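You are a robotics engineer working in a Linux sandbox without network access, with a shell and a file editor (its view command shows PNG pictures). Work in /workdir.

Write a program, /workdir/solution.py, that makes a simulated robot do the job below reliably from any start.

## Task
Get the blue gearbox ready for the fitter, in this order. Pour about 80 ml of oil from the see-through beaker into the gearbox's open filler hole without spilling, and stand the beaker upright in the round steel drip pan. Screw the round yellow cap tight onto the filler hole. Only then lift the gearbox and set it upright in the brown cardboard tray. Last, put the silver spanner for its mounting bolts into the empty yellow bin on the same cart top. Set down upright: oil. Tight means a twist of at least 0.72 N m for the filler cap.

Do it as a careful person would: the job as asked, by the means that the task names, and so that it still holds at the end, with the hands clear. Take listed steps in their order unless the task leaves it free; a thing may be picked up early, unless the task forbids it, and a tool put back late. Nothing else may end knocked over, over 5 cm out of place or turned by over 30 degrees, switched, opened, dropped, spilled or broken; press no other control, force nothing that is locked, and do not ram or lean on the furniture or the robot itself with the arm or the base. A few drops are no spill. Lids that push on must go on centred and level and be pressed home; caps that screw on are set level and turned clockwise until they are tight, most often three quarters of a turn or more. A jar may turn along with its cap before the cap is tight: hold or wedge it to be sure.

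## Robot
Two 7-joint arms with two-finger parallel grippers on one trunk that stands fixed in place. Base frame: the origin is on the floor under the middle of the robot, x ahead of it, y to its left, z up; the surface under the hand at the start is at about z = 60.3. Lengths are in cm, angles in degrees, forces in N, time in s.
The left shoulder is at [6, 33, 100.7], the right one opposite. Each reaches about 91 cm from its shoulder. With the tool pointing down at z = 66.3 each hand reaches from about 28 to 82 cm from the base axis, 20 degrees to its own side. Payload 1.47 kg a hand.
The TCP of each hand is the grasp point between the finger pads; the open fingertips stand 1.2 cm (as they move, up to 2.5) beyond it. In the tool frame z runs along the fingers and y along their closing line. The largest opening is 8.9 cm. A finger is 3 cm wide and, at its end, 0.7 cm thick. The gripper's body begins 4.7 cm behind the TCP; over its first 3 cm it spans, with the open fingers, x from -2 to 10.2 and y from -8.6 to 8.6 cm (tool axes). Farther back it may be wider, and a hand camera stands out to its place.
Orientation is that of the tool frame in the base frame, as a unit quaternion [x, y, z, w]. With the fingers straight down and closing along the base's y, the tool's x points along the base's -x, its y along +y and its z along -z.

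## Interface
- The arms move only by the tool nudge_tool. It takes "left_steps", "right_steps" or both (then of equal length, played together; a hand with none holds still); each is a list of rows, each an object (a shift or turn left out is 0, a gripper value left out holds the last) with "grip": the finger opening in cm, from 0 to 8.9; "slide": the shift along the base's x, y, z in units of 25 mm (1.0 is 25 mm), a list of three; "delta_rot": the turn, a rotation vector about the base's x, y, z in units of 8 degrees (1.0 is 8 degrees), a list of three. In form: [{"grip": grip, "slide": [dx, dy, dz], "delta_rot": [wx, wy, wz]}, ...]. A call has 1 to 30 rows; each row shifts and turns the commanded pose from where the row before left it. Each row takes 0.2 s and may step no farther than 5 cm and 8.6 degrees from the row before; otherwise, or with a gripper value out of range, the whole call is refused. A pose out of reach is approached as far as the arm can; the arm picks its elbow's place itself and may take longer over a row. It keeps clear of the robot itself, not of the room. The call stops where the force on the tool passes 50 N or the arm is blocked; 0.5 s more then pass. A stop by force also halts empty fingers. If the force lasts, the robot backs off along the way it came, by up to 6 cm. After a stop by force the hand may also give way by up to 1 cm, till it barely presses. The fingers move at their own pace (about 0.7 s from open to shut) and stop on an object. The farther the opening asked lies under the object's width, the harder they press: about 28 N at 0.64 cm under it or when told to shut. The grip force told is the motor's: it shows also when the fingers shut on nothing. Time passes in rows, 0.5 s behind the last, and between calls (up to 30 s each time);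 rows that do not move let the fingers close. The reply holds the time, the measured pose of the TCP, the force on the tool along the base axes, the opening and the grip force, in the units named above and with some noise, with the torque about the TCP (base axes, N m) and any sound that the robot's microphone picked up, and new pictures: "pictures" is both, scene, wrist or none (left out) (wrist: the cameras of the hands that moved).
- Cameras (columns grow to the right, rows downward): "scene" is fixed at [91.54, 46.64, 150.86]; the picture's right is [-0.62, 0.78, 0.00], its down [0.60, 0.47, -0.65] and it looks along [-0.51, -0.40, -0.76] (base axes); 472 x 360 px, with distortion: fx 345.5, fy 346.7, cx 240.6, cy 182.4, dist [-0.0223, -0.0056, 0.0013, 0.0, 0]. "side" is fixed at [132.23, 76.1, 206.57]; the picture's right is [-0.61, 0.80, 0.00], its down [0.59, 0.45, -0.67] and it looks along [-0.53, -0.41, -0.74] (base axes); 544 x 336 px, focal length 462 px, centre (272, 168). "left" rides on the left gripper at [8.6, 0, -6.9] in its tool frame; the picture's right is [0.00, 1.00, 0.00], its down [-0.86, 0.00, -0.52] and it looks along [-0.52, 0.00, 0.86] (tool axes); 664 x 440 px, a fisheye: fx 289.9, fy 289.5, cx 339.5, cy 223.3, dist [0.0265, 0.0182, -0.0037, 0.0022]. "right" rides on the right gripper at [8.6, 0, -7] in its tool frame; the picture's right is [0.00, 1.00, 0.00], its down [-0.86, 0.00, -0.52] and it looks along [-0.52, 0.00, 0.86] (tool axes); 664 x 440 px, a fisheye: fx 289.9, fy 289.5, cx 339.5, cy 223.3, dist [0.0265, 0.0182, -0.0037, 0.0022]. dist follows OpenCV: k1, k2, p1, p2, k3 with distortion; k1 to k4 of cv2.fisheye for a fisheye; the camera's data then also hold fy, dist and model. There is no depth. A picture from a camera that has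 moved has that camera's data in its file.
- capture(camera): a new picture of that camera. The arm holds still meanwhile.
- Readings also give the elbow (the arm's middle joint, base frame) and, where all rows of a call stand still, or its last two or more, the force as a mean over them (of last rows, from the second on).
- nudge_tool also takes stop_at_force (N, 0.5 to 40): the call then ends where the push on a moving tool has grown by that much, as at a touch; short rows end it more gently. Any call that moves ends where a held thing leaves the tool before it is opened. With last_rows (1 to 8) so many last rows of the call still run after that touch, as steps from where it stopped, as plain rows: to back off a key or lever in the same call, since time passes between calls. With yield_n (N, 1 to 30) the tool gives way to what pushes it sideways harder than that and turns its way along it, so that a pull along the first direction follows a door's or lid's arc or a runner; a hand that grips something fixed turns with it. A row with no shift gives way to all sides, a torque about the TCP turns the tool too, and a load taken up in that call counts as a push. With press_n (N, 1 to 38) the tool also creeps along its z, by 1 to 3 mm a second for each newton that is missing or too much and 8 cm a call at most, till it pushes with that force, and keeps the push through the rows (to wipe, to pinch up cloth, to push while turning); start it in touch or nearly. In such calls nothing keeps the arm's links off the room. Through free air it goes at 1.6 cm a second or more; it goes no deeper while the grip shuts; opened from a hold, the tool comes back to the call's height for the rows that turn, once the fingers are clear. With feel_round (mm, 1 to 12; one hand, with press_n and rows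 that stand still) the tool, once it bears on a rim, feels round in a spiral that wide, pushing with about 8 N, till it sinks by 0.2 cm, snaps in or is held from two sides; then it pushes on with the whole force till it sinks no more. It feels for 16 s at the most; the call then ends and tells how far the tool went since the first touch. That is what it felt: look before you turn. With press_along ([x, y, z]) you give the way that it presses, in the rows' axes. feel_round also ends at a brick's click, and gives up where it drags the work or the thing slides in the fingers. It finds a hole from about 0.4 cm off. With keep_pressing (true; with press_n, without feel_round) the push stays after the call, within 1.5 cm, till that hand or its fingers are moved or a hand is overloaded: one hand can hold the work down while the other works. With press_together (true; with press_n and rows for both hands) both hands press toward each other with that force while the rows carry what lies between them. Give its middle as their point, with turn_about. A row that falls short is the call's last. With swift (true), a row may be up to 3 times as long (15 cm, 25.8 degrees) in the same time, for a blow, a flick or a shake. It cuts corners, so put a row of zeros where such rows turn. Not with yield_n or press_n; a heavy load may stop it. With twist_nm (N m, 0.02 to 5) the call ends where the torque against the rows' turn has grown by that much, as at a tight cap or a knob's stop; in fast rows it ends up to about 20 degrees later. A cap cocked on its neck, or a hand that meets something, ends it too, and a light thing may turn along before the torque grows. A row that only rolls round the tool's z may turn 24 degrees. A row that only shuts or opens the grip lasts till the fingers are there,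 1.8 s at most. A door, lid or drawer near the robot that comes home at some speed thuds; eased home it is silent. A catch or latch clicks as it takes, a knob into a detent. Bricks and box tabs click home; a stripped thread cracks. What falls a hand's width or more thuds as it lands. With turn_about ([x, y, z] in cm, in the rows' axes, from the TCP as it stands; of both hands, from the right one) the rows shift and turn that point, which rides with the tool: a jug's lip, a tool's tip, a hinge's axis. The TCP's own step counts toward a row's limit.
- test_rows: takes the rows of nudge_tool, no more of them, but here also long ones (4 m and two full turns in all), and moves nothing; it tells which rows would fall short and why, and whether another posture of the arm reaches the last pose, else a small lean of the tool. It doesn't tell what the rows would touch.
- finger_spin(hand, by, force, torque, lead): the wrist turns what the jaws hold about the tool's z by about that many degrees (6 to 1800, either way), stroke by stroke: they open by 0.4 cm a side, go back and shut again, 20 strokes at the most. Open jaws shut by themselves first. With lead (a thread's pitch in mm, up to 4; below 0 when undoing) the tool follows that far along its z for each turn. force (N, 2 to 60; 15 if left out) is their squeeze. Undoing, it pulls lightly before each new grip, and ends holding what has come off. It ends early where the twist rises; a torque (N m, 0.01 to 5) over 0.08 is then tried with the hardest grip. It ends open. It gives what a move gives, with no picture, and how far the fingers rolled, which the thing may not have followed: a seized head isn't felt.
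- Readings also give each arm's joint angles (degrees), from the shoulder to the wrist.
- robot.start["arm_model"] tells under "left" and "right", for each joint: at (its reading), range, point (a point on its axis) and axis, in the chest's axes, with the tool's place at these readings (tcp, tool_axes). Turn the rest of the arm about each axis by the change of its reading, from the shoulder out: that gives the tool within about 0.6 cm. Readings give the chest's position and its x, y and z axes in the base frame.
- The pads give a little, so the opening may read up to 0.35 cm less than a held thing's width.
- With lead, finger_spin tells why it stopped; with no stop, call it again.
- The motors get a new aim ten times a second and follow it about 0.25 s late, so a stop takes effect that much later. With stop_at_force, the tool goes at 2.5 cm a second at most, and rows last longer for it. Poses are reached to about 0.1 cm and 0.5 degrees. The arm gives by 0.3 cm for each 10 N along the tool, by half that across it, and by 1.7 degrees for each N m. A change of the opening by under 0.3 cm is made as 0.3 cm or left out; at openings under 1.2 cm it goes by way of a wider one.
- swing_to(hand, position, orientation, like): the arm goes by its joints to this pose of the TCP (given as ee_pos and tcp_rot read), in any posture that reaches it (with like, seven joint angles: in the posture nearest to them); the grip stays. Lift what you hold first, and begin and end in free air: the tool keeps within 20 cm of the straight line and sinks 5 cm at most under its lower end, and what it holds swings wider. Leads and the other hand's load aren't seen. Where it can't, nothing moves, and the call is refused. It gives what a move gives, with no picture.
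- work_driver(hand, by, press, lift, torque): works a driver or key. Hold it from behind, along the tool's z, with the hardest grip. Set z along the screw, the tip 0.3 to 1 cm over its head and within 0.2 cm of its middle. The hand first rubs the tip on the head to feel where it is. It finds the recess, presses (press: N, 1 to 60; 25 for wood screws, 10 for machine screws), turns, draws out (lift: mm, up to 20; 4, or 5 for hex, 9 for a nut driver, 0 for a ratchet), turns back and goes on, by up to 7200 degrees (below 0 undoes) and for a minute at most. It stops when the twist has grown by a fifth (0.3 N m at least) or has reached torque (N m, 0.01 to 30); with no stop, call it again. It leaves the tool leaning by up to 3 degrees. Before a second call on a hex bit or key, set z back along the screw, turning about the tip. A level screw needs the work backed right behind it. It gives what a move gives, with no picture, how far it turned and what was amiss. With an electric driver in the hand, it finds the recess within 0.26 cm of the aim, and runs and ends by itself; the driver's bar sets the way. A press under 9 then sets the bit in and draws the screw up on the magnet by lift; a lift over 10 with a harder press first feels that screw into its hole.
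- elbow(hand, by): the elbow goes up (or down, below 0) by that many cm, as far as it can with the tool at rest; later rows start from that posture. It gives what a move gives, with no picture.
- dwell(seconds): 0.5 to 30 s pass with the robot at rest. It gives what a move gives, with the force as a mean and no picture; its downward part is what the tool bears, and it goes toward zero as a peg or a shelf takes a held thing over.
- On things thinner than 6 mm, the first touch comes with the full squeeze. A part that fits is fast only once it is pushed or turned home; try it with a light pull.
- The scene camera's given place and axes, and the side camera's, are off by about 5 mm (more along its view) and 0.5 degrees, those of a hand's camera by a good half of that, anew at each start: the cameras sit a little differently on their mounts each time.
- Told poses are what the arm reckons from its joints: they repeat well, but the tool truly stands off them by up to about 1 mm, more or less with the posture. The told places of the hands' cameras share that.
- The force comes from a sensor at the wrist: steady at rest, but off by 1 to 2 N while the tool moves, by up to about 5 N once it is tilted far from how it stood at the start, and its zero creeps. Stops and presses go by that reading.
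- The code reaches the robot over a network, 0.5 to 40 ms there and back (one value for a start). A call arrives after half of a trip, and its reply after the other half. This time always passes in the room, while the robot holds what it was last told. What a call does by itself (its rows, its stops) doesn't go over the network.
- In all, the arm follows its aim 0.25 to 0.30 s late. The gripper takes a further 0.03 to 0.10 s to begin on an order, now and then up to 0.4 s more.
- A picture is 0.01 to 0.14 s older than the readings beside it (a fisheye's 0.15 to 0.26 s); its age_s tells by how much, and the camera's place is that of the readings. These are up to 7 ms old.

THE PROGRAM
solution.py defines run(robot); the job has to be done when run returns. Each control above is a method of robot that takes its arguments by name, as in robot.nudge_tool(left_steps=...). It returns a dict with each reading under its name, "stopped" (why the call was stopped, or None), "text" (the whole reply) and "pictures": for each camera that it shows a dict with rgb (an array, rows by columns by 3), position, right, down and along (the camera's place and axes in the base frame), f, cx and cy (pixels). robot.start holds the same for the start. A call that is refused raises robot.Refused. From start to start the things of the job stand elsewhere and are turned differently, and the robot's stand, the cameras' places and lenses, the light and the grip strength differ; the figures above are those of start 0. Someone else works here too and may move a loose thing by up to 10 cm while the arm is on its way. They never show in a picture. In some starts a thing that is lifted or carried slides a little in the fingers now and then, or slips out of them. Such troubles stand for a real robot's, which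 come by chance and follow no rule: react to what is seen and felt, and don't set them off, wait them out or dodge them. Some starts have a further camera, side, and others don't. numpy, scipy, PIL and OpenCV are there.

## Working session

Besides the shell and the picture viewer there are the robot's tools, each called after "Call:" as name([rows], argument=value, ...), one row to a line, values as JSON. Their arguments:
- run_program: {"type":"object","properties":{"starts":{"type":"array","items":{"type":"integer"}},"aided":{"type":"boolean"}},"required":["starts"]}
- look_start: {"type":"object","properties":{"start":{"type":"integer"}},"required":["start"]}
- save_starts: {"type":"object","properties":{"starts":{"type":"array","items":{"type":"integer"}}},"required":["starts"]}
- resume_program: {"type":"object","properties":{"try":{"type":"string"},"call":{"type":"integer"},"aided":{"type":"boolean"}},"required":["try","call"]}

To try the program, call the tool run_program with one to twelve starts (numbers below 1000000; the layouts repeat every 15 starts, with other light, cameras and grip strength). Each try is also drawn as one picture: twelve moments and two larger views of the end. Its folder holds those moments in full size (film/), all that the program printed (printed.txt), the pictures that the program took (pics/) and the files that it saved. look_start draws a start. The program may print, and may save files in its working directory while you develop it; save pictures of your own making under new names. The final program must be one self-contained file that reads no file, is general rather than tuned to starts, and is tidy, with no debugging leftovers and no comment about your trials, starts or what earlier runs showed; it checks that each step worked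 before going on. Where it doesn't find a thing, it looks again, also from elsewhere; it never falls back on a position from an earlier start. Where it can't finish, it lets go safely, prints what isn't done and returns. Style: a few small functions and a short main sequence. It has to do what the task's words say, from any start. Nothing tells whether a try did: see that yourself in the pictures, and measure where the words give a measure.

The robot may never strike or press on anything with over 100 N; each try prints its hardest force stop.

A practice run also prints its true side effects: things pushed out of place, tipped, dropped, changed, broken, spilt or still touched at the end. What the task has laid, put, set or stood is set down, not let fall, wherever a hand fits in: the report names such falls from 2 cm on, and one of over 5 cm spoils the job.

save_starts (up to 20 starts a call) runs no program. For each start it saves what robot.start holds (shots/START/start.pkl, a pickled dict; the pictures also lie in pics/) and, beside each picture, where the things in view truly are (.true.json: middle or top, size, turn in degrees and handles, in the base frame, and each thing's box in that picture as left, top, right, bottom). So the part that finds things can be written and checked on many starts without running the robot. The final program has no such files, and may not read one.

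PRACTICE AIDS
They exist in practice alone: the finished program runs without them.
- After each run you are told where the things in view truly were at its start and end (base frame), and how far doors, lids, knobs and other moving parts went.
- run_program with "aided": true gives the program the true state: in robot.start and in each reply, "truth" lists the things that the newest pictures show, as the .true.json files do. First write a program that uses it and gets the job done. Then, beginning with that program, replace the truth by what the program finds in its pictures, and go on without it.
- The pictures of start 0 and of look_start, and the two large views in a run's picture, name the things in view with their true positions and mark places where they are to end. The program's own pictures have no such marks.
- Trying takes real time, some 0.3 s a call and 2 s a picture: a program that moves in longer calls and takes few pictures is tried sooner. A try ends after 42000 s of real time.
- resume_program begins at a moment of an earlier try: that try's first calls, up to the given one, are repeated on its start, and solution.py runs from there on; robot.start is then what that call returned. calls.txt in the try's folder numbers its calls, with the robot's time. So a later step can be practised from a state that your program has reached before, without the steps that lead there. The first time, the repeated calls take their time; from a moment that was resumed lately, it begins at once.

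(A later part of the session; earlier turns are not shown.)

Call:
run_program(starts=[2,8,11,12,7,10,4,13], aided=true)

```text
start 2: the program ran to its end; ended at 82 s after 63 calls; force stops 0; side effects: none; picture: runs/014_start2/film.png
truly, at the start (base frame, cm): oil beaker middle [55.0, -3.4, 66.3], turned 110.0 degrees; worm gearbox middle [39.2, -13.6, 66.2], turned -82.0 degrees; wash beaker top [31.0, 27.6, 60.7], turned 129.0 degrees; kit tray top [76.0, -10.1, 60.7], turned 84.0 degrees; spanner middle [49.9, 19.3, 60.7], turned 60.0 degrees; parts bin middle [78.7, 22.4, 66.8], turned 1.0 degrees; filler cap middle [58.1, -28.0, 61.1], turned -90.0 degrees; cleaning pan middle [31.0, 27.6, 63.3], turned 129.0 degrees
truly, at the end (base frame, cm): oil beaker middle [55.0, -3.4, 66.3], turned 110.0 degrees; worm gearbox middle [38.8, -13.5, 66.2], turned -80.0 degrees; wash beaker top [31.0, 27.6, 60.7], turned 129.0 degrees; kit tray top [76.0, -10.1, 60.7], turned 84.0 degrees; spanner middle [49.9, 19.3, 60.7], turned 60.0 degrees; parts bin middle [78.7, 22.4, 66.8], turned 1.0 degrees; filler cap middle [58.1, -28.0, 61.1], turned -90.0 degrees; cleaning pan middle [31.0, 27.6, 63.3], turned 129.0 degrees; kit tray middle [76.0, -10.1, 62.8], turned 84.0 degrees
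truly, parts that move: tool cart first drawer slides from 0 (shut) to 460 (open) mm: 0 at the start, 0 to 0 on the way, 0 at the end
l  | L3 [32.9 -9.1 66.8 -37.3 43.5 1.0] F[-19.1 27.8 3.0] T[-0.23 0.04 0.19] w8.97 g17.3 q[-74 -61 143 139 5 -41 51] | R3 [36.6 -17.0 67.2 90.5 43.4 0.9] F[20.1 -27.8 -7.6] T[-0.15 0.84 -0.69] w8.97 g17.3 q[40 34 -30 145 97 58 -169]
#52 t72 r2 trial/haul dwell | L0 [32.9 -9.1 66.8 -37.2 43.5 1.0] F[-18.3 26.0 1.2] T[0.01 -0.23 0.76] w8.97 g17.8 q[-74 -61 143 139 5 -41 51] | R0 [36.6 -16.9 67.2 90.5 43.4 0.9] F[20.0 -27.1 -9.8] T[-0.17 0.9 -1.05] w8.97 g17.5 q[40 34 -30 145 97 58 -169]
#53 t73 r3 trial/haul  | L3 [32.9 -9.1 66.8 -37.0 44.1 1.0] F[-18.2 28.9 8.7] T[-0.74 0.2 -0.26] w8.97 g17.8 q[-74 -62 143 139 6 -41 51] | R3 [36.7 -16.9 67.2 90.7 43.8 0.3] F[16.8 -27.9 3.3] T[0.06 0.75 -0.67] w8.92 g17.5 q[39 34 -29 145 98 59 -170]
#54 t74 r3 trial/haul dwell | L0 [32.9 -9.1 66.8 -37.1 44.0 1.0] F[-20.5 28.3 10.0] T[0.24 -0.59 1.17] w8.97 g18.2 q[-74 -62 143 139 6 -41 51] | R0 [36.7 -16.9 67.2 90.6 43.7 0.0] F[17.0 -25.5 -3.0] T[0.03 -0.2 -1.08] w8.97 g16.8 q[39 34 -29 145 98 59 -171]
   TRUTH gearbox [  39.62  -13.99 -122.  ] -> [ 36.73 -11.9  -82.  ] z 66.2
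  GB [ 36.73 -11.9  -82.  ] 66.2 want [ 36.23 -11.9  -82.     0.  ] hands [array([   0.9,   -0.5,   -0.3, -359.2,   -1. ,    1. ]), array([   0.1,    0.3,    0.1, -363.2,   -1.2,   -0.2])]
#57 t77 r4 trial  | L6 [31.6 -8.8 66.7 -38.0 45.0 -0.5] F[-3.4 3.6 2.4] T[-0.13 -0.03 0.02] w8.53 g19.9 q[-73 -62 143 141 7 -45 52] | R6 [36.1 -17.1 67.0 95.0 45.6 -0.3] F[1.6 -0.1 -0.6] T[-0.03 0.09 0.02] w8.79 g0.5 q[37 36 -29 144 94 62 -173]
   NOTE stopped in row 5 (right hand): the held thing left the tool; the commanded pose is now the measured one | stopped in row 5 (right hand): the held thing left the tool; the commanded pose is now the measured one
#58 t79 r3 trial  | L5 [30.9 -7.7 67.0 -37.9 45.1 0.1] F[0.3 -0.1 -0.7] T[-0.03 -0.05 -0.01] w8.84 g0.1 q[-71 -62 143 143 8 -46 52] | R5 [36.7 -18.8 67.0 94.4 44.9 -0.1] F[0.4 0.5 -0.1] T[-0.05 0.05 0.05] w8.79 g0.0 q[36 36 -31 143 92 62 -173]
#59 t81 r3 trial  | L7 [30.9 -7.6 78.9 -38.0 45.0 -0.0] F[-0.1 0.1 -0.6] T[-0.04 -0.07 0.0] w8.84 g0.0 q[-59 -37 127 154 3 -33 42] | R7 [36.7 -18.8 79.0 94.4 44.9 -0.1] F[0.8 -0.1 -0.1] T[0.03 0.1 0.09] w8.79 g0.1 q[41 5 -39 153 69 53 -151]
   TRUTH gearbox [ 36.73 -11.9  -82.  ] -> [ 35.78 -11.9  -80.  ] z 66.2
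  GB [ 35.78 -11.9  -80.  ] 66.2 want [ 36.23 -11.9  -82.     0.  ] hands [array([  -1.1,    1. ,   11.9, -360. ,    0.2,    0. ]), array([   0.1,   -1.6,   12. , -359.6,   -0.1,   -0.1])]
real 165 calls 61 pics 14

start 8: the program ran to its end; ended at 18 s after 6 calls; force stops 0; side effects: none; picture: runs/014_start8/film.png
truly, at the start (base frame, cm): oil beaker middle [65.4, 11.7, 66.3], turned 43.0 degrees; worm gearbox middle [43.4, -19.2, 66.2], turned -47.0 degrees; wash beaker top [33.8, 29.7, 60.7], turned -83.0 degrees; kit tray top [78.5, -8.0, 60.7], turned -90.0 degrees; spanner middle [45.9, 19.2, 60.7], turned 175.0 degrees; parts bin middle [76.9, 28.0, 66.8], turned -90.0 degrees; filler cap middle [61.5, -23.0, 61.1], turned -90.0 degrees; cleaning pan middle [33.8, 29.7, 63.3], turned -83.0 degrees
truly, at the end (base frame, cm): oil beaker middle [65.4, 11.7, 66.3], turned 43.0 degrees; worm gearbox middle [43.4, -19.2, 66.2], turned -47.0 degrees; wash beaker top [33.8, 29.7, 60.7], turned -83.0 degrees; kit tray top [78.5, -8.0, 60.7], turned -90.0 degrees; spanner middle [45.9, 19.2, 60.7], turned 175.0 degrees; parts bin middle [76.9, 28.0, 66.8], turned -90.0 degrees; filler cap middle [61.5, -23.0, 61.1], turned -90.0 degrees; kit tray middle [78.5, -8.0, 62.8], turned -90.0 degrees
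#1 t4 r5 trial/swing swing_to | L0 [42.0 45.0 100.0 0.1 -0.0 -0.1] F[0.2 -0.1 0.1] T[0.04 0.03 0.0] w8.88 g0.0 q[-17 -18 -1 130 0 68 -18]
#2 t7 r5 trial/swing swing_to | R0 [42.0 -45.0 100.0 -0.2 0.1 0.2] F[0.0 0.0 0.0] T[0.01 0.0 0.02] w8.88 g0.1 q[-18 -19 -1 130 0 68 -18]
pair [108.  252.    8.8] 5.242301334403173
#3 t8 r2 trial/grip  | L1 [42.0 45.0 100.0 0.0 -0.1 0.0] F[0.5 -0.3 -0.2] T[0.05 0.05 0.0] w8.88 g0.0 q[-17 -18 -1 130 0 68 -18]
#4 t13 r8 trial/travel  | L26 [43.0 -14.1 86.3 -118.9 45.2 0.1] F[0.4 -0.5 0.1] T[0.12 0.0 -0.09] w8.88 g0.1 q[33 29 7 104 55 53 -117]
#5 t14 r1 trial/grip  | R1 [42.0 -45.0 100.0 -0.1 0.1 0.1] F[0.0 0.0 0.1] T[0.01 0.01 0.02] w8.88 g0.0 q[-18 -19 -1 130 0 68 -18]
#6 t18 r5 trial/travel  | R11 [35.4 -25.6 88.4 21.0 37.9 -0.2] F[0.3 0.2 0.1] T[-0.02 0.09 -0.01] w8.88 g0.0 q[43 -74 -66 181 -89 40 36]
Traceback (most recent call last):
  File "solution.py", line 1052, in run
    try: (globals().get('trial') or _run)(robot)
         ~~~~~~~~~~~~~~~~~~~~~~~~~~~~~~~~^^^^^^^
  File "solution.py", line 1084, in trial
    for a,b in zip(cell.arms,pair): a.grip(width); a.travel(beside(squeezing(b,width,.9),here))
                                                   ~~~~~~~~^^^^^^^^^^^^^^^^^^^^^^^^^^^^^^^^^^^^
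  File "solution.py", line 415, in travel
    self.go(raised(pose, max(CRUISE - pose[2], 0)), pace)
    ~~~~~~~^^^^^^^^^^^^^^^^^^^^^^^^^^^^^^^^^^^^^^^^^^^^^^
  File "solution.py", line 406, in go
    self.cell.go({self: pose}, pace)
    ~~~~~~~~~~~~^^^^^^^^^^^^^^^^^^^^
  File "solution.py", line 496, in go
    self.follow({arm: arm.path_to(pose) for arm, pose in poses.items()}, pace, **options)
    ~~~~~~~~~~~^^^^^^^^^^^^^^^^^^^^^^^^^^^^^^^^^^^^^^^^^^^^^^^^^^^^^^^^^^^^^^^^^^^^^^^^^^
  File "solution.py", line 492, in follow
    require(np.linalg.norm(miss[:3]) < 0.8 and abs(wrap(miss[3:])).max() < 3,
    ~~~~~~~^^^^^^^^^^^^^^^^^^^^^^^^^^^^^^^^^^^^^^^^^^^^^^^^^^^^^^^^^^^^^^^^^^
  File "solution.py", line 28, in require
    raise Failed(complaint)
<run_path>.Failed: the right arm fell short of its aim
real 26 calls 6 pics 0

start 11: the program ran to its end; ended at 73 s after 58 calls; force stops 2, the hardest at 74 N; side effects: none; picture: runs/014_start11/film.png
truly, at the start (base frame, cm): oil beaker middle [56.9, 35.4, 66.3], turned -167.0 degrees; worm gearbox middle [37.8, -13.0, 66.2], turned 2.0 degrees; wash beaker top [30.9, 21.2, 60.7], turned 56.0 degrees; kit tray top [72.5, -9.4, 60.7], turned -99.0 degrees; spanner middle [45.7, 21.0, 60.7], turned -104.0 degrees; parts bin middle [75.8, 28.6, 66.8], turned -8.0 degrees; filler cap middle [55.0, -16.6, 61.1], turned -90.0 degrees
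truly, at the end (base frame, cm): oil beaker middle [56.9, 35.4, 66.3], turned -167.0 degrees; worm gearbox middle [44.3, -13.9, 66.6], turned 47.0 degrees; wash beaker top [30.9, 21.2, 60.7], turned 56.0 degrees; kit tray top [72.5, -9.4, 60.7], turned -99.0 degrees; spanner middle [45.7, 21.0, 60.7], turned -104.0 degrees; parts bin middle [75.8, 28.6, 66.8], turned -8.0 degrees; filler cap middle [55.5, -17.0, 61.1], turned -90.0 degrees; kit tray middle [72.5, -9.4, 62.8], turned -99.0 degrees; cleaning pan middle [30.9, 21.2, 63.3], turned 56.0 degrees
truly, parts that move: tool cart first drawer slides from 0 (shut) to 460 (open) mm: 0 at the start, 0 to 0 on the way, 0 at the end
 [ 43.98 -16.59  46.  ] -> [ 44.88 -17.49  46.  ] z 66.8
   TRUTH cap [ 55.  -16.5 -89. ] -> [ 55.5 -17.  -90. ] z 61.1
  GB [ 44.88 -17.49  46.  ] 66.8 want [ 35.8  -15.77   2.     0.  ] hands [array([   6.7,   -5.9,    3.4, -315.7,   -3.5,    3.1]), array([  11.4,    1.6,    4.6, -325.1,   -3.1,   -3.7])]
#51 t68 r8 trial  | L30 [40.3 -14.7 70.7 -36.0 42.2 3.4] F[-7.7 5.3 3.6] T[0.22 0.02 0.02] w7.25 g5.7 q[102 59 -41 102 155 2 -105] | R30 [44.3 -20.1 72.3 100.0 42.0 -7.7] F[-5.1 -4.5 10.2] T[-0.13 0.0 -0.05] w7.85 g7.5 q[120 -46 -123 143 14 18 -127]
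   NOTE stopped in row 13 (right hand): the force on the tool passed its limit at 51 N (the readings are from after the stop) (hand on the other arm); the commanded pose is now the measured one | stops so far: 3, the hardest at 74 N stopped in row 13 (right hand): the force on the tool passed its limit at 51 N (the readings are from after the stop) (hand on the other arm); the commanded pose is now the measured one
#52 t69 r2 trial  | L26 [40.6 -14.6 70.7 -36.0 42.3 3.4] F[-3.0 4.2 3.5] T[0.05 0.02 0.02] w7.61 g3.4 q[102 59 -41 102 154 2 -105] | R26 [44.3 -20.0 72.5 100.3 42.4 -7.1] F[-0.9 0.5 0.1] T[-0.07 -0.13 -0.09] w7.56 g0.0 q[120 -46 -123 142 14 20 -126]
   NOTE stopped in row 2 (left hand): the held thing left the tool; the commanded pose is now the measured one | stops so far: 3, the hardest at 74 N stopped in row 2 (left hand): the held thing left the tool; the commanded pose is now the measured one
#53 t70 r5 trial  | L26 [40.6 -14.8 70.8 -36.3 42.6 3.5] F[-0.6 0.3 1.1] T[0.05 -0.02 0.03] w7.51 g0.4 q[103 60 -42 103 153 3 -102] | R26 [44.3 -20.1 72.5 100.2 42.4 -7.1] F[-0.9 0.2 0.0] T[-0.02 -0.14 -0.08] w7.56 g0.1 q[119 -46 -123 142 14 20 -126]
   NOTE stopped in row 3 (left hand): the held thing left the tool; the commanded pose is now the measured one | stops so far: 3, the hardest at 74 N stopped in row 3 (left hand): the held thing left the tool; the commanded pose is now the measured one
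#54 t72 r7 trial  | L7 [40.6 -14.7 82.7 -36.4 42.7 3.4] F[-0.3 0.0 0.1] T[0.02 -0.04 0.02] w7.51 g0.2 q[98 38 -35 106 139 -10 -103] | R7 [44.3 -20.2 84.5 100.1 42.3 -7.1] F[-0.5 0.0 0.2] T[-0.02 -0.11 -0.06] w7.56 g0.0 q[96 -31 -95 144 20 36 -120]
   NOTE None | stops so far: 3, the hardest at 74 N
  GB [ 44.84 -17.28  47.  ] 66.6 want [ 35.8  -15.77   2.     0.  ] hands [array([   6.6,   -5.1,   15.4, -322.4,   -2.3,    3.4]), array([  10.7,    1.6,   17.1, -329.8,   -2.6,   -7. ])]
real 158 calls 56 pics 14

start 12: the program ran to its end; ended at 82 s after 58 calls; force stops 0; side effects: none; picture: runs/014_start12/film.png
truly, at the start (base frame, cm): oil beaker middle [66.7, 3.5, 66.3], turned 9.0 degrees; worm gearbox middle [40.2, -24.4, 66.2], turned 179.0 degrees; wash beaker top [39.0, 16.8, 60.7], turned 12.0 degrees; kit tray top [82.0, -13.0, 60.7], turned -90.0 degrees; spanner middle [57.5, 22.4, 60.7], turned 76.0 degrees; parts bin middle [80.4, 23.0, 66.8], turned -90.0 degrees; filler cap middle [65.0, -28.0, 61.1], turned -90.0 degrees; cleaning pan middle [39.0, 16.8, 63.3], turned 12.0 degrees
truly, at the end (base frame, cm): oil beaker middle [66.7, 3.5, 66.3], turned 9.0 degrees; worm gearbox middle [41.8, -23.8, 66.2], turned -177.0 degrees; wash beaker top [39.0, 16.8, 60.7], turned 12.0 degrees; kit tray top [82.0, -13.0, 60.7], turned -90.0 degrees; spanner middle [57.5, 22.4, 60.7], turned 76.0 degrees; parts bin middle [80.4, 23.0, 66.8], turned -90.0 degrees; filler cap middle [65.0, -28.0, 61.1], turned -90.0 degrees; cleaning pan middle [39.0, 16.8, 63.3], turned 12.0 degrees; kit tray middle [82.0, -13.0, 62.8], turned -90.0 degrees; tool cart first drawer middle [71.2, 2.0, 47.5], slid to 0.0 (shut 0.0, open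 46.0)
truly, parts that move: tool cart first drawer slides from 0 (shut) to 460 (open) mm: 0 at the start, 0 to 0 on the way, 0 at the end
ul  | L3 [46.5 -18.6 66.8 -134.3 44.1 -0.9] F[3.5 33.5 4.0] T[0.02 0.47 -1.05] w8.92 g16.9 q[30 71 16 65 34 58 -120] | R3 [44.5 -26.6 67.3 107.7 43.6 -0.8] F[-5.9 -34.7 -0.5] T[0.05 -0.65 1.1] w8.96 g17.1 q[6 40 -14 123 60 60 -166]
#52 t77 r2 trial/haul dwell | L0 [46.5 -18.6 66.8 -134.2 44.2 -0.7] F[3.4 31.8 2.2] T[-0.18 0.15 -0.79] w8.92 g17.2 q[30 71 16 66 34 57 -120] | R0 [44.5 -26.6 67.3 107.7 43.7 -0.7] F[-6.3 -34.0 -0.6] T[-0.04 -0.71 0.99] w8.96 g17.0 q[6 40 -14 123 60 60 -166]
   TRUTH gearbox [  49.41  -23.68 -139.  ] -> [  43.15  -21.96 -179.  ] z 66.2
  GB [  43.15  -21.96 -179.  ] 66.2 want [ 42.35 -21.74 179.     0.  ] hands [array([   0.5,   -0.7,   -0.1, -721.3,   -0.8,   -0.7]), array([   0.6,    0.3,    0.3, -719.4,   -1.4,   -0.5])]
#55 t80 r5 trial  | L5 [46.3 -18.1 67.0 -131.8 45.5 0.8] F[1.7 7.7 -4.7] T[-0.13 -0.03 -0.17] w8.92 g0.2 q[27 68 18 72 37 53 -123] | R5 [44.3 -26.4 67.0 106.6 46.1 0.8] F[-1.1 -4.9 1.2] T[-0.19 -0.04 0.29] w8.88 g18.9 q[4 41 -14 122 60 62 -165]
#56 t82 r3 trial  | L7 [46.1 -18.6 77.2 -131.5 45.6 1.1] F[1.7 1.8 0.9] T[-0.2 -0.01 0.15] w8.88 g0.1 q[26 55 20 79 36 56 -117] | R7 [44.2 -25.8 76.5 106.4 46.4 0.9] F[-2.1 0.3 -1.4] T[-0.29 -0.01 0.07] w8.8 g0.1 q[6 25 -16 128 52 67 -155]
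   NOTE stopped in row 6 (left hand): the held thing left the tool; the commanded pose is now the measured one | stopped in row 6 (left hand): the held thing left the tool; the commanded pose is now the measured one
Traceback (most recent call last):
  File "solution.py", line 1052, in run
    try: (globals().get('trial') or _run)(robot)
         ~~~~~~~~~~~~~~~~~~~~~~~~~~~~~~~~^^^^^^^
  File "solution.py", line 1112, in trial
    cell.go({a:raised(a.pose,12) for a in cell.arms},.6); show(goal)
    ~~~~~~~^^^^^^^^^^^^^^^^^^^^^^^^^^^^^^^^^^^^^^^^^^^^^
  File "solution.py", line 496, in go
    self.follow({arm: arm.path_to(pose) for arm, pose in poses.items()}, pace, **options)
    ~~~~~~~~~~~^^^^^^^^^^^^^^^^^^^^^^^^^^^^^^^^^^^^^^^^^^^^^^^^^^^^^^^^^^^^^^^^^^^^^^^^^^
  File "solution.py", line 489, in follow
    require(not self.play(paths, pace, **options), f"a move was stopped: {self.reply['stopped']}")
    ~~~~~~~^^^^^^^^^^^^^^^^^^^^^^^^^^^^^^^^^^^^^^^^^^^^^^^^^^^^^^^^^^^^^^^^^^^^^^^^^^^^^^^^^^^^^^^
  File "solution.py", line 28, in require
    raise Failed(complaint)
<run_path>.Failed: a move was stopped: stopped in row 6 (left hand): the held thing left the tool; the commanded pose is now the measured one
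real 159 calls 56 pics 13

start 7: the program ran to its end; ended at 83 s after 62 calls; force stops 0; side effects: none; picture: runs/014_start7/film.png
truly, at the start (base frame, cm): oil beaker middle [80.2, 19.1, 66.3], turned 3.0 degrees; worm gearbox middle [33.7, -7.0, 66.2], turned -170.0 degrees; wash beaker top [31.5, 40.3, 60.7], turned -137.0 degrees; kit tray top [77.2, -11.6, 60.7], turned 103.0 degrees; spanner middle [39.4, 14.3, 60.7], turned 17.0 degrees; parts bin middle [68.4, 34.8, 66.8], turned -93.0 degrees; filler cap middle [58.7, -18.0, 61.1], turned -90.0 degrees; cleaning pan middle [31.5, 40.3, 63.3], turned -137.0 degrees
truly, at the end (base frame, cm): oil beaker middle [80.2, 19.1, 66.3], turned 3.0 degrees; worm gearbox middle [33.7, -6.9, 66.2], turned -170.0 degrees; wash beaker top [31.5, 40.3, 60.7], turned -137.0 degrees; kit tray top [77.2, -11.6, 60.7], turned 103.0 degrees; spanner middle [39.4, 14.3, 60.7], turned 17.0 degrees; parts bin middle [68.4, 34.8, 66.8], turned -93.0 degrees; filler cap middle [58.7, -18.0, 61.1], turned -90.0 degrees; cleaning pan middle [31.5, 40.3, 63.3], turned -137.0 degrees; kit tray middle [77.2, -11.6, 62.8], turned 103.0 degrees
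truly, parts that move: tool cart first drawer slides from 0 (shut) to 460 (open) mm: 0 at the start, 0 to 0 on the way, 0 at the end
141 101 53 -165]
#51 t72 r3 trial/haul  | L3 [35.0 1.0 67.0 -81.5 43.8 -0.4] F[-4.3 32.6 6.6] T[-0.26 0.38 -0.86] w8.97 g17.4 q[69 36 -28 141 130 50 -157] | R3 [36.2 -8.9 67.1 96.4 43.4 0.4] F[6.1 -33.0 0.1] T[0.01 0.61 0.58] w8.91 g17.3 q[46 34 -23 141 101 54 -165]
#52 t74 r2 trial/haul dwell | L0 [35.0 1.0 66.9 -81.4 43.7 -0.2] F[-7.4 32.7 6.5] T[-0.16 -0.29 -0.14] w8.97 g17.1 q[69 36 -28 141 130 50 -158] | R0 [36.2 -8.9 67.2 96.4 43.5 0.3] F[3.3 -32.1 -2.6] T[0.09 -0.64 -0.34] w8.91 g16.8 q[46 34 -23 141 102 54 -165]
   TRUTH gearbox [ 38.77  -5.51 150.  ] -> [  35.85   -3.9  -171.  ] z 66.2
  GB [  35.85   -3.9  -171.  ] 66.2 want [  35.3    -3.98 -170.      0.  ] hands [array([   0.4,   -0.4,   -0.1, -359.1,   -1.5,   -0.1]), array([   0.1,    0.4,    0.2, -361.7,   -1.4,    0.3])]
#55 t78 r6 trial  | L5 [34.5 1.4 67.3 -82.1 46.1 -0.1] F[2.0 5.1 1.4] T[-0.08 0.32 -0.3] w8.44 g7.1 q[68 36 -28 143 130 54 -160] | R5 [36.0 -9.0 67.2 99.2 46.2 -0.2] F[-0.4 -0.3 0.4] T[-0.03 -0.04 -0.05] w8.87 g0.1 q[44 35 -23 140 99 57 -168]
   NOTE stopped in row 5 (right hand): the held thing left the tool; the commanded pose is now the measured one | stopped in row 5 (right hand): the held thing left the tool; the commanded pose is now the measured one
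#56 t78 r1 trial  | L5 [34.6 1.3 67.2 -82.1 46.3 -0.0] F[2.5 0.5 0.4] T[-0.02 0.26 -0.27] w8.87 g0.1 q[68 36 -28 142 130 54 -160] | R5 [36.1 -9.2 67.2 99.2 46.2 -0.2] F[-0.4 -0.4 0.2] T[0.0 -0.03 -0.06] w8.8 g0.1 q[44 35 -23 140 99 58 -168]
   NOTE stopped in row 2 (left hand): the held thing left the tool; the commanded pose is now the measured one | stopped in row 2 (left hand): the held thing left the tool; the commanded pose is now the measured one
#57 t80 r2 trial  | L4 [34.3 2.9 67.0 -82.2 45.3 -0.2] F[2.4 0.6 0.5] T[-0.02 0.26 -0.26] w8.87 g0.0 q[67 36 -29 144 129 54 -161] | R4 [36.3 -10.9 67.0 98.1 44.8 0.0] F[-0.3 -0.2 0.5] T[-0.04 -0.03 -0.03] w8.83 g0.1 q[43 35 -24 141 98 57 -168]
#58 t82 r3 trial  | L7 [34.3 2.9 79.0 -82.2 45.3 -0.2] F[2.3 0.6 0.4] T[-0.02 0.24 -0.25] w8.87 g0.1 q[71 7 -33 151 111 35 -147] | R7 [36.2 -10.9 78.9 98.1 44.7 0.0] F[-0.3 -0.4 0.3] T[0.0 -0.02 -0.04] w8.8 g0.0 q[46 7 -29 150 78 49 -148]
   TRUTH gearbox [  35.85   -3.9  -171.  ] -> [  35.3    -3.88 -170.  ] z 66.2
  GB [  35.3    -3.88 -170.  ] 66.2 want [  35.3    -3.98 -170.      0.  ] hands [array([  -0.2,    1.6,   12. , -360.2,    0.3,   -0.2]), array([   0.2,   -1.6,   11.9, -359.9,   -0.2,    0. ])]
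real 158 calls 60 pics 14

start 10: the program ran to its end; ended at 79 s after 57 calls; force stops 0; side effects: none; picture: runs/014_start10/film.png
truly, at the start (base frame, cm): oil beaker middle [43.3, 17.2, 66.3], turned -90.0 degrees; worm gearbox middle [36.5, -7.5, 66.2], turned 56.0 degrees; wash beaker top [30.2, 26.3, 60.7], turned -1.0 degrees; kit tray top [74.1, -22.3, 60.7], turned -176.0 degrees; spanner middle [54.8, 25.8, 60.7], turned -114.0 degrees; parts bin middle [75.4, 17.3, 66.8], turned 168.0 degrees; filler cap middle [55.0, -24.7, 61.1], turned -90.0 degrees; cleaning pan middle [30.2, 26.3, 63.3], turned -1.0 degrees; kit tray middle [74.1, -22.3, 62.8], turned -176.0 degrees
truly, at the end (base frame, cm): oil beaker middle [43.3, 17.2, 66.3], turned -90.0 degrees; worm gearbox middle [36.9, -17.5, 66.2], turned 54.0 degrees; wash beaker top [30.2, 26.3, 60.7], turned -1.0 degrees; kit tray top [74.1, -22.3, 60.7], turned -176.0 degrees; spanner middle [54.8, 25.8, 60.7], turned -114.0 degrees; parts bin middle [75.4, 17.3, 66.8], turned 168.0 degrees; filler cap middle [55.0, -24.7, 61.1], turned -90.0 degrees; kit tray middle [74.1, -22.3, 62.8], turned -176.0 degrees
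truly, parts that move: tool cart first drawer slides from 0 (shut) to 460 (open) mm: 0 at the start, 0 to 0 on the way, 0 at the end
4.9 -18.3 67.4 -32.2 43.4 2.0] F[-19.6 25.7 -3.2] T[0.44 -0.33 0.49] w8.91 g20.7 q[-72 -64 139 121 7 -20 54] | R8 [39.5 -25.5 69.0 95.9 43.9 -1.2] F[21.0 -29.4 1.8] T[0.07 -0.04 -0.88] w8.97 g20.1 q[21 32 -28 139 77 60 -171]
#46 t69 r2 trial/haul dwell | L0 [34.9 -18.3 67.4 -32.2 43.4 1.6] F[-18.7 25.0 -4.2] T[-0.01 0.03 -0.2] w8.91 g20.4 q[-72 -64 140 121 7 -20 54] | R0 [39.5 -25.5 69.0 96.0 43.9 -1.1] F[21.5 -29.4 3.0] T[0.07 0.05 -0.34] w8.97 g20.1 q[21 32 -28 139 76 61 -171]
#47 t70 r3 trial/haul  | L3 [35.0 -18.4 67.4 -32.2 43.8 1.5] F[-18.1 23.0 1.1] T[0.35 -0.34 0.07] w8.91 g19.8 q[-72 -64 139 121 8 -21 54] | R3 [39.7 -25.6 68.8 96.2 44.2 -0.6] F[21.7 -28.7 8.4] T[0.05 0.43 -0.72] w8.97 g21.1 q[20 33 -28 138 76 61 -170]
#48 t71 r2 trial/haul dwell | L0 [35.0 -18.4 67.3 -32.2 43.9 1.1] F[-18.7 23.2 1.6] T[0.39 -0.35 0.28] w8.91 g20.2 q[-72 -64 140 121 8 -21 54] | R0 [39.7 -25.6 68.8 96.1 44.0 -0.7] F[22.0 -28.9 7.4] T[0.06 0.39 -0.71] w8.97 g21.0 q[20 33 -28 138 76 61 -171]
   TRUTH gearbox [ 41.66 -23.2   13.  ] -> [ 39.29 -21.2   53.  ] z 66.5
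  GB [ 39.29 -21.2   53.  ] 66.5 want [ 38.51 -20.57  55.     0.  ] hands [array([   0.9,   -0.7,    0.3, -359.2,   -1.2,    1.1]), array([   0.3,    0.3,    1.8, -362.9,   -1. ,   -0.7])]
#51 t74 r4 trial  | L7 [33.5 -17.9 67.5 -33.0 46.1 -0.7] F[0.3 -0.8 -0.9] T[0.0 -0.05 0.02] w8.83 g0.1 q[-70 -65 139 124 10 -26 56] | R7 [38.7 -25.7 67.1 99.9 45.8 -0.3] F[-0.1 -1.6 1.1] T[-0.08 -0.07 -0.08] w8.51 g10.7 q[18 38 -26 136 75 63 -174]
   NOTE stopped in row 6 (left hand): the held thing left the tool; the commanded pose is now the measured one | stopped in row 6 (left hand): the held thing left the tool; the commanded pose is now the measured one
#52 t76 r6 trial  | L5 [32.8 -16.9 67.0 -33.1 44.7 -0.4] F[0.0 0.1 -0.1] T[-0.03 0.0 -0.04] w8.87 g0.1 q[-69 -64 140 126 10 -26 56] | R5 [39.6 -27.4 67.0 99.4 45.1 -0.3] F[-0.7 0.1 0.6] T[-0.09 -0.09 -0.06] w8.8 g0.0 q[17 39 -27 134 73 64 -174]
#53 t78 r7 trial  | L7 [32.8 -16.8 78.9 -33.1 44.7 -0.4] F[0.0 0.3 -0.3] T[-0.06 -0.02 -0.04] w8.87 g0.0 q[-61 -44 129 135 5 -17 49] | R7 [39.5 -27.4 78.9 99.5 45.1 -0.2] F[-0.6 0.0 0.3] T[-0.06 -0.07 -0.04] w8.8 g0.1 q[21 14 -35 142 56 65 -156]
   TRUTH gearbox [ 39.29 -21.2   53.  ] -> [ 37.85 -20.79  54.  ] z 66.2
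  GB [ 37.85 -20.79  54.  ] 66.2 want [ 38.51 -20.57  55.     0.  ] hands [array([  -1.3,    0.8,   11.9, -360.1,   -0.3,   -0.4]), array([   0.2,   -1.5,   11.9, -359.5,    0.1,   -0.2])]
real 200 calls 55 pics 14

start 4: the program ran to its end; ended at 175 s after 92 calls; force stops 0; side effects: none; picture: runs/014_start4/film.png
truly, at the start (base frame, cm): oil beaker middle [51.1, 5.7, 66.3], turned -124.0 degrees; worm gearbox middle [30.3, -4.4, 66.2], turned -18.0 degrees; wash beaker top [27.8, 34.6, 60.7], turned -106.0 degrees; kit tray top [73.1, -8.0, 60.7], turned -90.0 degrees; spanner middle [46.7, 25.8, 60.7], turned 94.0 degrees; parts bin middle [71.5, 28.0, 66.8], turned -90.0 degrees; cleaning pan middle [27.8, 34.6, 63.3], turned -106.0 degrees; filler cap middle [56.1, -23.0, 61.1], turned -90.0 degrees
truly, at the end (base frame, cm): oil beaker middle [51.3, 5.6, 66.3], turned -123.0 degrees; worm gearbox middle [30.8, -5.7, 66.2], turned -41.0 degrees; wash beaker top [27.8, 34.6, 60.7], turned -106.0 degrees; kit tray top [73.1, -8.0, 60.7], turned -90.0 degrees; spanner middle [46.7, 25.8, 60.7], turned 94.0 degrees; parts bin middle [71.5, 28.0, 66.8], turned -90.0 degrees; filler cap middle [27.5, -6.4, 71.7], turned -98.0 degrees; kit tray middle [73.1, -8.0, 62.8], turned -90.0 degrees
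truly, parts that move: tool cart first drawer slides from 0 (shut) to 460 (open) mm: 0 at the start, 0 to 0 on the way, 0 at the end; tool cart second drawer slides from 0 (shut) to 460 (open) mm: 0 at the start, 0 to 0 on the way, 0 at the end
pproach  | L14 [27.4 -6.4 83.2 -79.9 -0.0 -0.2] F[0.2 0.0 0.4] T[0.01 0.03 0.01] w8.0 g0.2 q[64 8 -2 132 1 40 -19] | R14 [36.9 -14.4 76.5 139.8 65.0 -0.1] F[-0.3 0.2 0.2] T[-0.02 -0.05 -0.01] w5.0 g0.1 q[20 39 -15 115 47 90 -166]
  REFINE capped gearbox trial/tighten_cap/approach/in_place/refine v17 z83 err [ 0.28 -0.27  1.39] share 0.82
#72 t155 r4 trial/tighten_cap/approach  | L7 [27.4 -6.4 78.1 -80.0 -0.3 0.2] F[0.3 0.0 0.3] T[-0.01 0.04 0.01] w8.0 g0.0 q[67 15 -6 133 2 32 -20] | R7 [36.8 -14.4 71.5 140.4 65.1 0.0] F[0.2 -0.2 0.0] T[0.02 0.01 0.0] w5.0 g0.0 q[18 47 -13 111 48 87 -169]
  REFINE capped gearbox trial/tighten_cap/approach/in_place/refine v19 z78 err [ 0.33 -0.33  0.32] share 0.75
#77 t160 r4 trial/tighten_cap/approach  | L7 [27.4 -6.5 73.3 -80.0 -0.1 -0.2] F[0.3 0.1 0.4] T[-0.01 0.04 0.02] w8.0 g0.1 q[66 22 -4 133 4 25 -21] | R7 [36.8 -14.4 66.3 139.8 65.0 -0.0] F[-0.4 0.5 -0.1] T[0.0 -0.02 0.01] w5.0 g0.0 q[17 55 -12 107 50 84 -172]
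  REFINE capped gearbox trial/tighten_cap/approach/in_place/refine v21 z73 err [ 0.26 -0.27  0.69] share 0.53
#82 t163 r1 trial/tighten_cap/approach  | L1 [27.4 -6.4 73.2 -80.0 0.4 0.0] F[0.1 0.0 0.5] T[-0.01 0.03 0.0] w8.0 g0.0 q[66 22 -4 134 4 24 -21] | R1 [36.8 -14.4 66.4 139.8 65.0 -0.0] F[-0.6 0.5 -0.1] T[-0.01 -0.04 0.0] w5.0 g0.0 q[18 55 -12 107 50 84 -172]
#83 t164 r2 trial/tighten_cap/grip  | R1 [36.9 -14.4 66.4 140.2 65.1 -0.1] F[0.4 1.7 0.6] T[-0.06 -0.1 -0.14] w1.8 g27.8 q[18 55 -12 107 50 84 -172]
#84 t166 r4 trial/tighten_cap/grip  | L1 [27.4 -6.3 73.2 -79.9 0.4 0.2] F[0.3 -0.3 0.6] T[0.04 0.06 0.01] w6.4 g28.0 q[66 22 -4 134 4 24 -21]
#85 t167 r3 trial/tighten_cap  | L3 [27.4 -6.3 73.2 -83.2 0.3 0.3] F[1.9 2.0 1.2] T[0.02 -0.08 0.88] w6.4 g28.1 q[65 22 -4 134 3 24 -24]
#86 t168 r3 trial/tighten_cap  | L3 [27.4 -6.3 73.2 -84.6 0.2 0.5] F[1.6 2.0 0.4] T[-0.04 -0.24 0.91] w6.4 g27.9 q[65 22 -4 134 2 24 -24]
#87 t169 r2 trial/tighten_cap/grip  | L1 [27.4 -6.4 73.2 -86.6 0.5 0.1] F[0.1 -0.2 0.5] T[0.03 0.01 0.01] w8.0 g0.0 q[64 22 -3 134 2 24 -27]
#88 t170 r1 trial/tighten_cap/grip  | R1 [36.9 -14.3 66.4 139.9 65.2 -0.0] F[0.3 0.4 -0.1] T[-0.01 0.02 0.06] w4.96 g0.0 q[18 55 -12 107 50 84 -172]
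#89 t172 r2 trial/tighten_cap/rise  | L5 [27.4 -6.3 86.3 -86.6 0.5 0.1] F[0.2 -0.2 0.8] T[0.04 0.02 0.01] w8.0 g0.0 q[64 4 -2 131 0 45 -25]
#90 t174 r2 trial/tighten_cap/rise  | R7 [36.8 -14.3 86.3 139.9 65.0 0.0] F[-0.1 0.5 0.0] T[-0.01 0.0 0.04] w4.96 g0.0 q[20 25 -17 118 44 98 -158]
real 311 calls 92 pics 23

start 13: the program ran to its end; ended at 136 s after 70 calls; force stops 0; side effects: none; picture: runs/014_start13/film.png
truly, at the start (base frame, cm): oil beaker middle [53.9, 14.4, 66.3], turned 3.0 degrees; worm gearbox middle [35.4, -7.2, 66.2], turned -112.0 degrees; wash beaker top [32.0, 20.8, 60.7], turned -166.0 degrees; kit tray top [76.7, 6.5, 60.7], turned 0.0 degrees; spanner middle [46.1, 37.0, 60.7], turned 144.0 degrees; parts bin middle [70.4, 34.7, 66.8], turned -90.0 degrees; filler cap middle [55.0, -16.3, 61.1], turned -90.0 degrees; cleaning pan middle [32.0, 20.8, 63.3], turned -166.0 degrees; kit tray middle [76.7, 6.5, 62.8], turned 0.0 degrees
truly, at the end (base frame, cm): oil beaker middle [53.9, 14.4, 66.3], turned 3.0 degrees; worm gearbox middle [35.0, -7.3, 66.2], turned -121.0 degrees; wash beaker top [32.0, 20.8, 60.7], turned -166.0 degrees; kit tray top [76.7, 6.5, 60.7], turned 0.0 degrees; spanner middle [46.1, 37.0, 60.7], turned 144.0 degrees; parts bin middle [70.4, 34.7, 66.8], turned -90.0 degrees; filler cap middle [33.7, -4.2, 71.7], turned 95.0 degrees; cleaning pan middle [32.0, 20.8, 63.3], turned -166.0 degrees
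truly, parts that move: tool cart first drawer slides from 0 (shut) to 460 (open) mm: 0 at the start, 0 to 0 on the way, 0 at the end; tool cart second drawer slides from 0 (shut) to 460 (open) mm: 0 at the start, 0 to 0 on the way, 0 at the end
.3 -0.2 -0.4] F[-2.2 -1.7 0.1] T[-0.29 -0.03 -0.04] w6.37 g27.4 q[19 29 33 128 -31 30 46]
#64 t129 r3 trial/tighten_cap  | L3 [33.7 -4.2 73.2 -32.5 -0.2 -0.5] F[-2.9 -2.2 0.2] T[-0.31 0.1 0.76] w6.37 g27.7 q[18 29 33 128 -31 30 43]
#65 t130 r3 trial/tighten_cap  | L3 [33.8 -4.2 73.2 -33.9 -0.2 -0.5] F[-3.4 -1.4 0.4] T[-0.37 0.14 0.83] w6.37 g28.1 q[18 30 33 128 -31 30 42]
#66 t131 r3 trial/tighten_cap  | L3 [33.8 -4.2 73.2 -35.3 -0.1 -0.4] F[-0.8 -0.8 0.2] T[-0.23 0.22 0.94] w6.37 g28.0 q[18 30 34 128 -32 30 40]
#67 t132 r2 trial/tighten_cap/grip  | L1 [33.8 -4.2 73.2 -37.5 -0.2 0.3] F[-0.2 0.2 0.4] T[-0.05 -0.03 -0.01] w8.03 g0.1 q[18 30 34 128 -32 31 39]
#68 t133 r1 trial/tighten_cap/grip  | R1 [28.0 -15.1 66.3 61.2 65.3 29.6] F[0.4 -0.3 -0.4] T[0.08 0.05 0.06] w4.97 g0.1 q[-5 48 -2 154 106 75 -171]
#69 t135 r2 trial/tighten_cap/rise  | L5 [33.8 -4.2 86.3 -37.3 -0.1 0.3] F[-0.4 0.3 0.1] T[-0.06 -0.06 -0.01] w8.03 g0.2 q[7 10 47 126 -11 47 24]
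#70 t136 r2 trial/tighten_cap/rise  | R7 [28.0 -15.0 80.0 61.0 65.2 30.0] F[0.4 -0.2 -0.5] T[0.1 0.04 0.07] w4.97 g0.0 q[-4 2 -1 175 100 68 -144]
Traceback (most recent call last):
  File "solution.py", line 1052, in run
    try: (globals().get('trial') or _run)(robot)
         ~~~~~~~~~~~~~~~~~~~~~~~~~~~~~~~~^^^^^^^
  File "solution.py", line 1073, in trial
    fit_cap(cell); R.look(); R.swing(R.parked); tighten_cap(cell); R.look(); return
                                                ~~~~~~~~~~~^^^^^^
  File "solution.py", line 822, in tighten_cap
    arm.rise()
    ~~~~~~~~^^
  File "solution.py", line 410, in rise
    self.go(raised(self.pose, CRUISE - self.pose[2]), pace)
    ~~~~~~~^^^^^^^^^^^^^^^^^^^^^^^^^^^^^^^^^^^^^^^^^^^^^^^^
  File "solution.py", line 406, in go
    self.cell.go({self: pose}, pace)
    ~~~~~~~~~~~~^^^^^^^^^^^^^^^^^^^^
  File "solution.py", line 496, in go
    self.follow({arm: arm.path_to(pose) for arm, pose in poses.items()}, pace, **options)
    ~~~~~~~~~~~^^^^^^^^^^^^^^^^^^^^^^^^^^^^^^^^^^^^^^^^^^^^^^^^^^^^^^^^^^^^^^^^^^^^^^^^^^
  File "solution.py", line 492, in follow
    require(np.linalg.norm(miss[:3]) < 0.8 and abs(wrap(miss[3:])).max() < 3,
    ~~~~~~~^^^^^^^^^^^^^^^^^^^^^^^^^^^^^^^^^^^^^^^^^^^^^^^^^^^^^^^^^^^^^^^^^^
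  File "solution.py", line 28, in require
    raise Failed(complaint)
<run_path>.Failed: the right arm fell short of its aim
real 244 calls 70 pics 16
```

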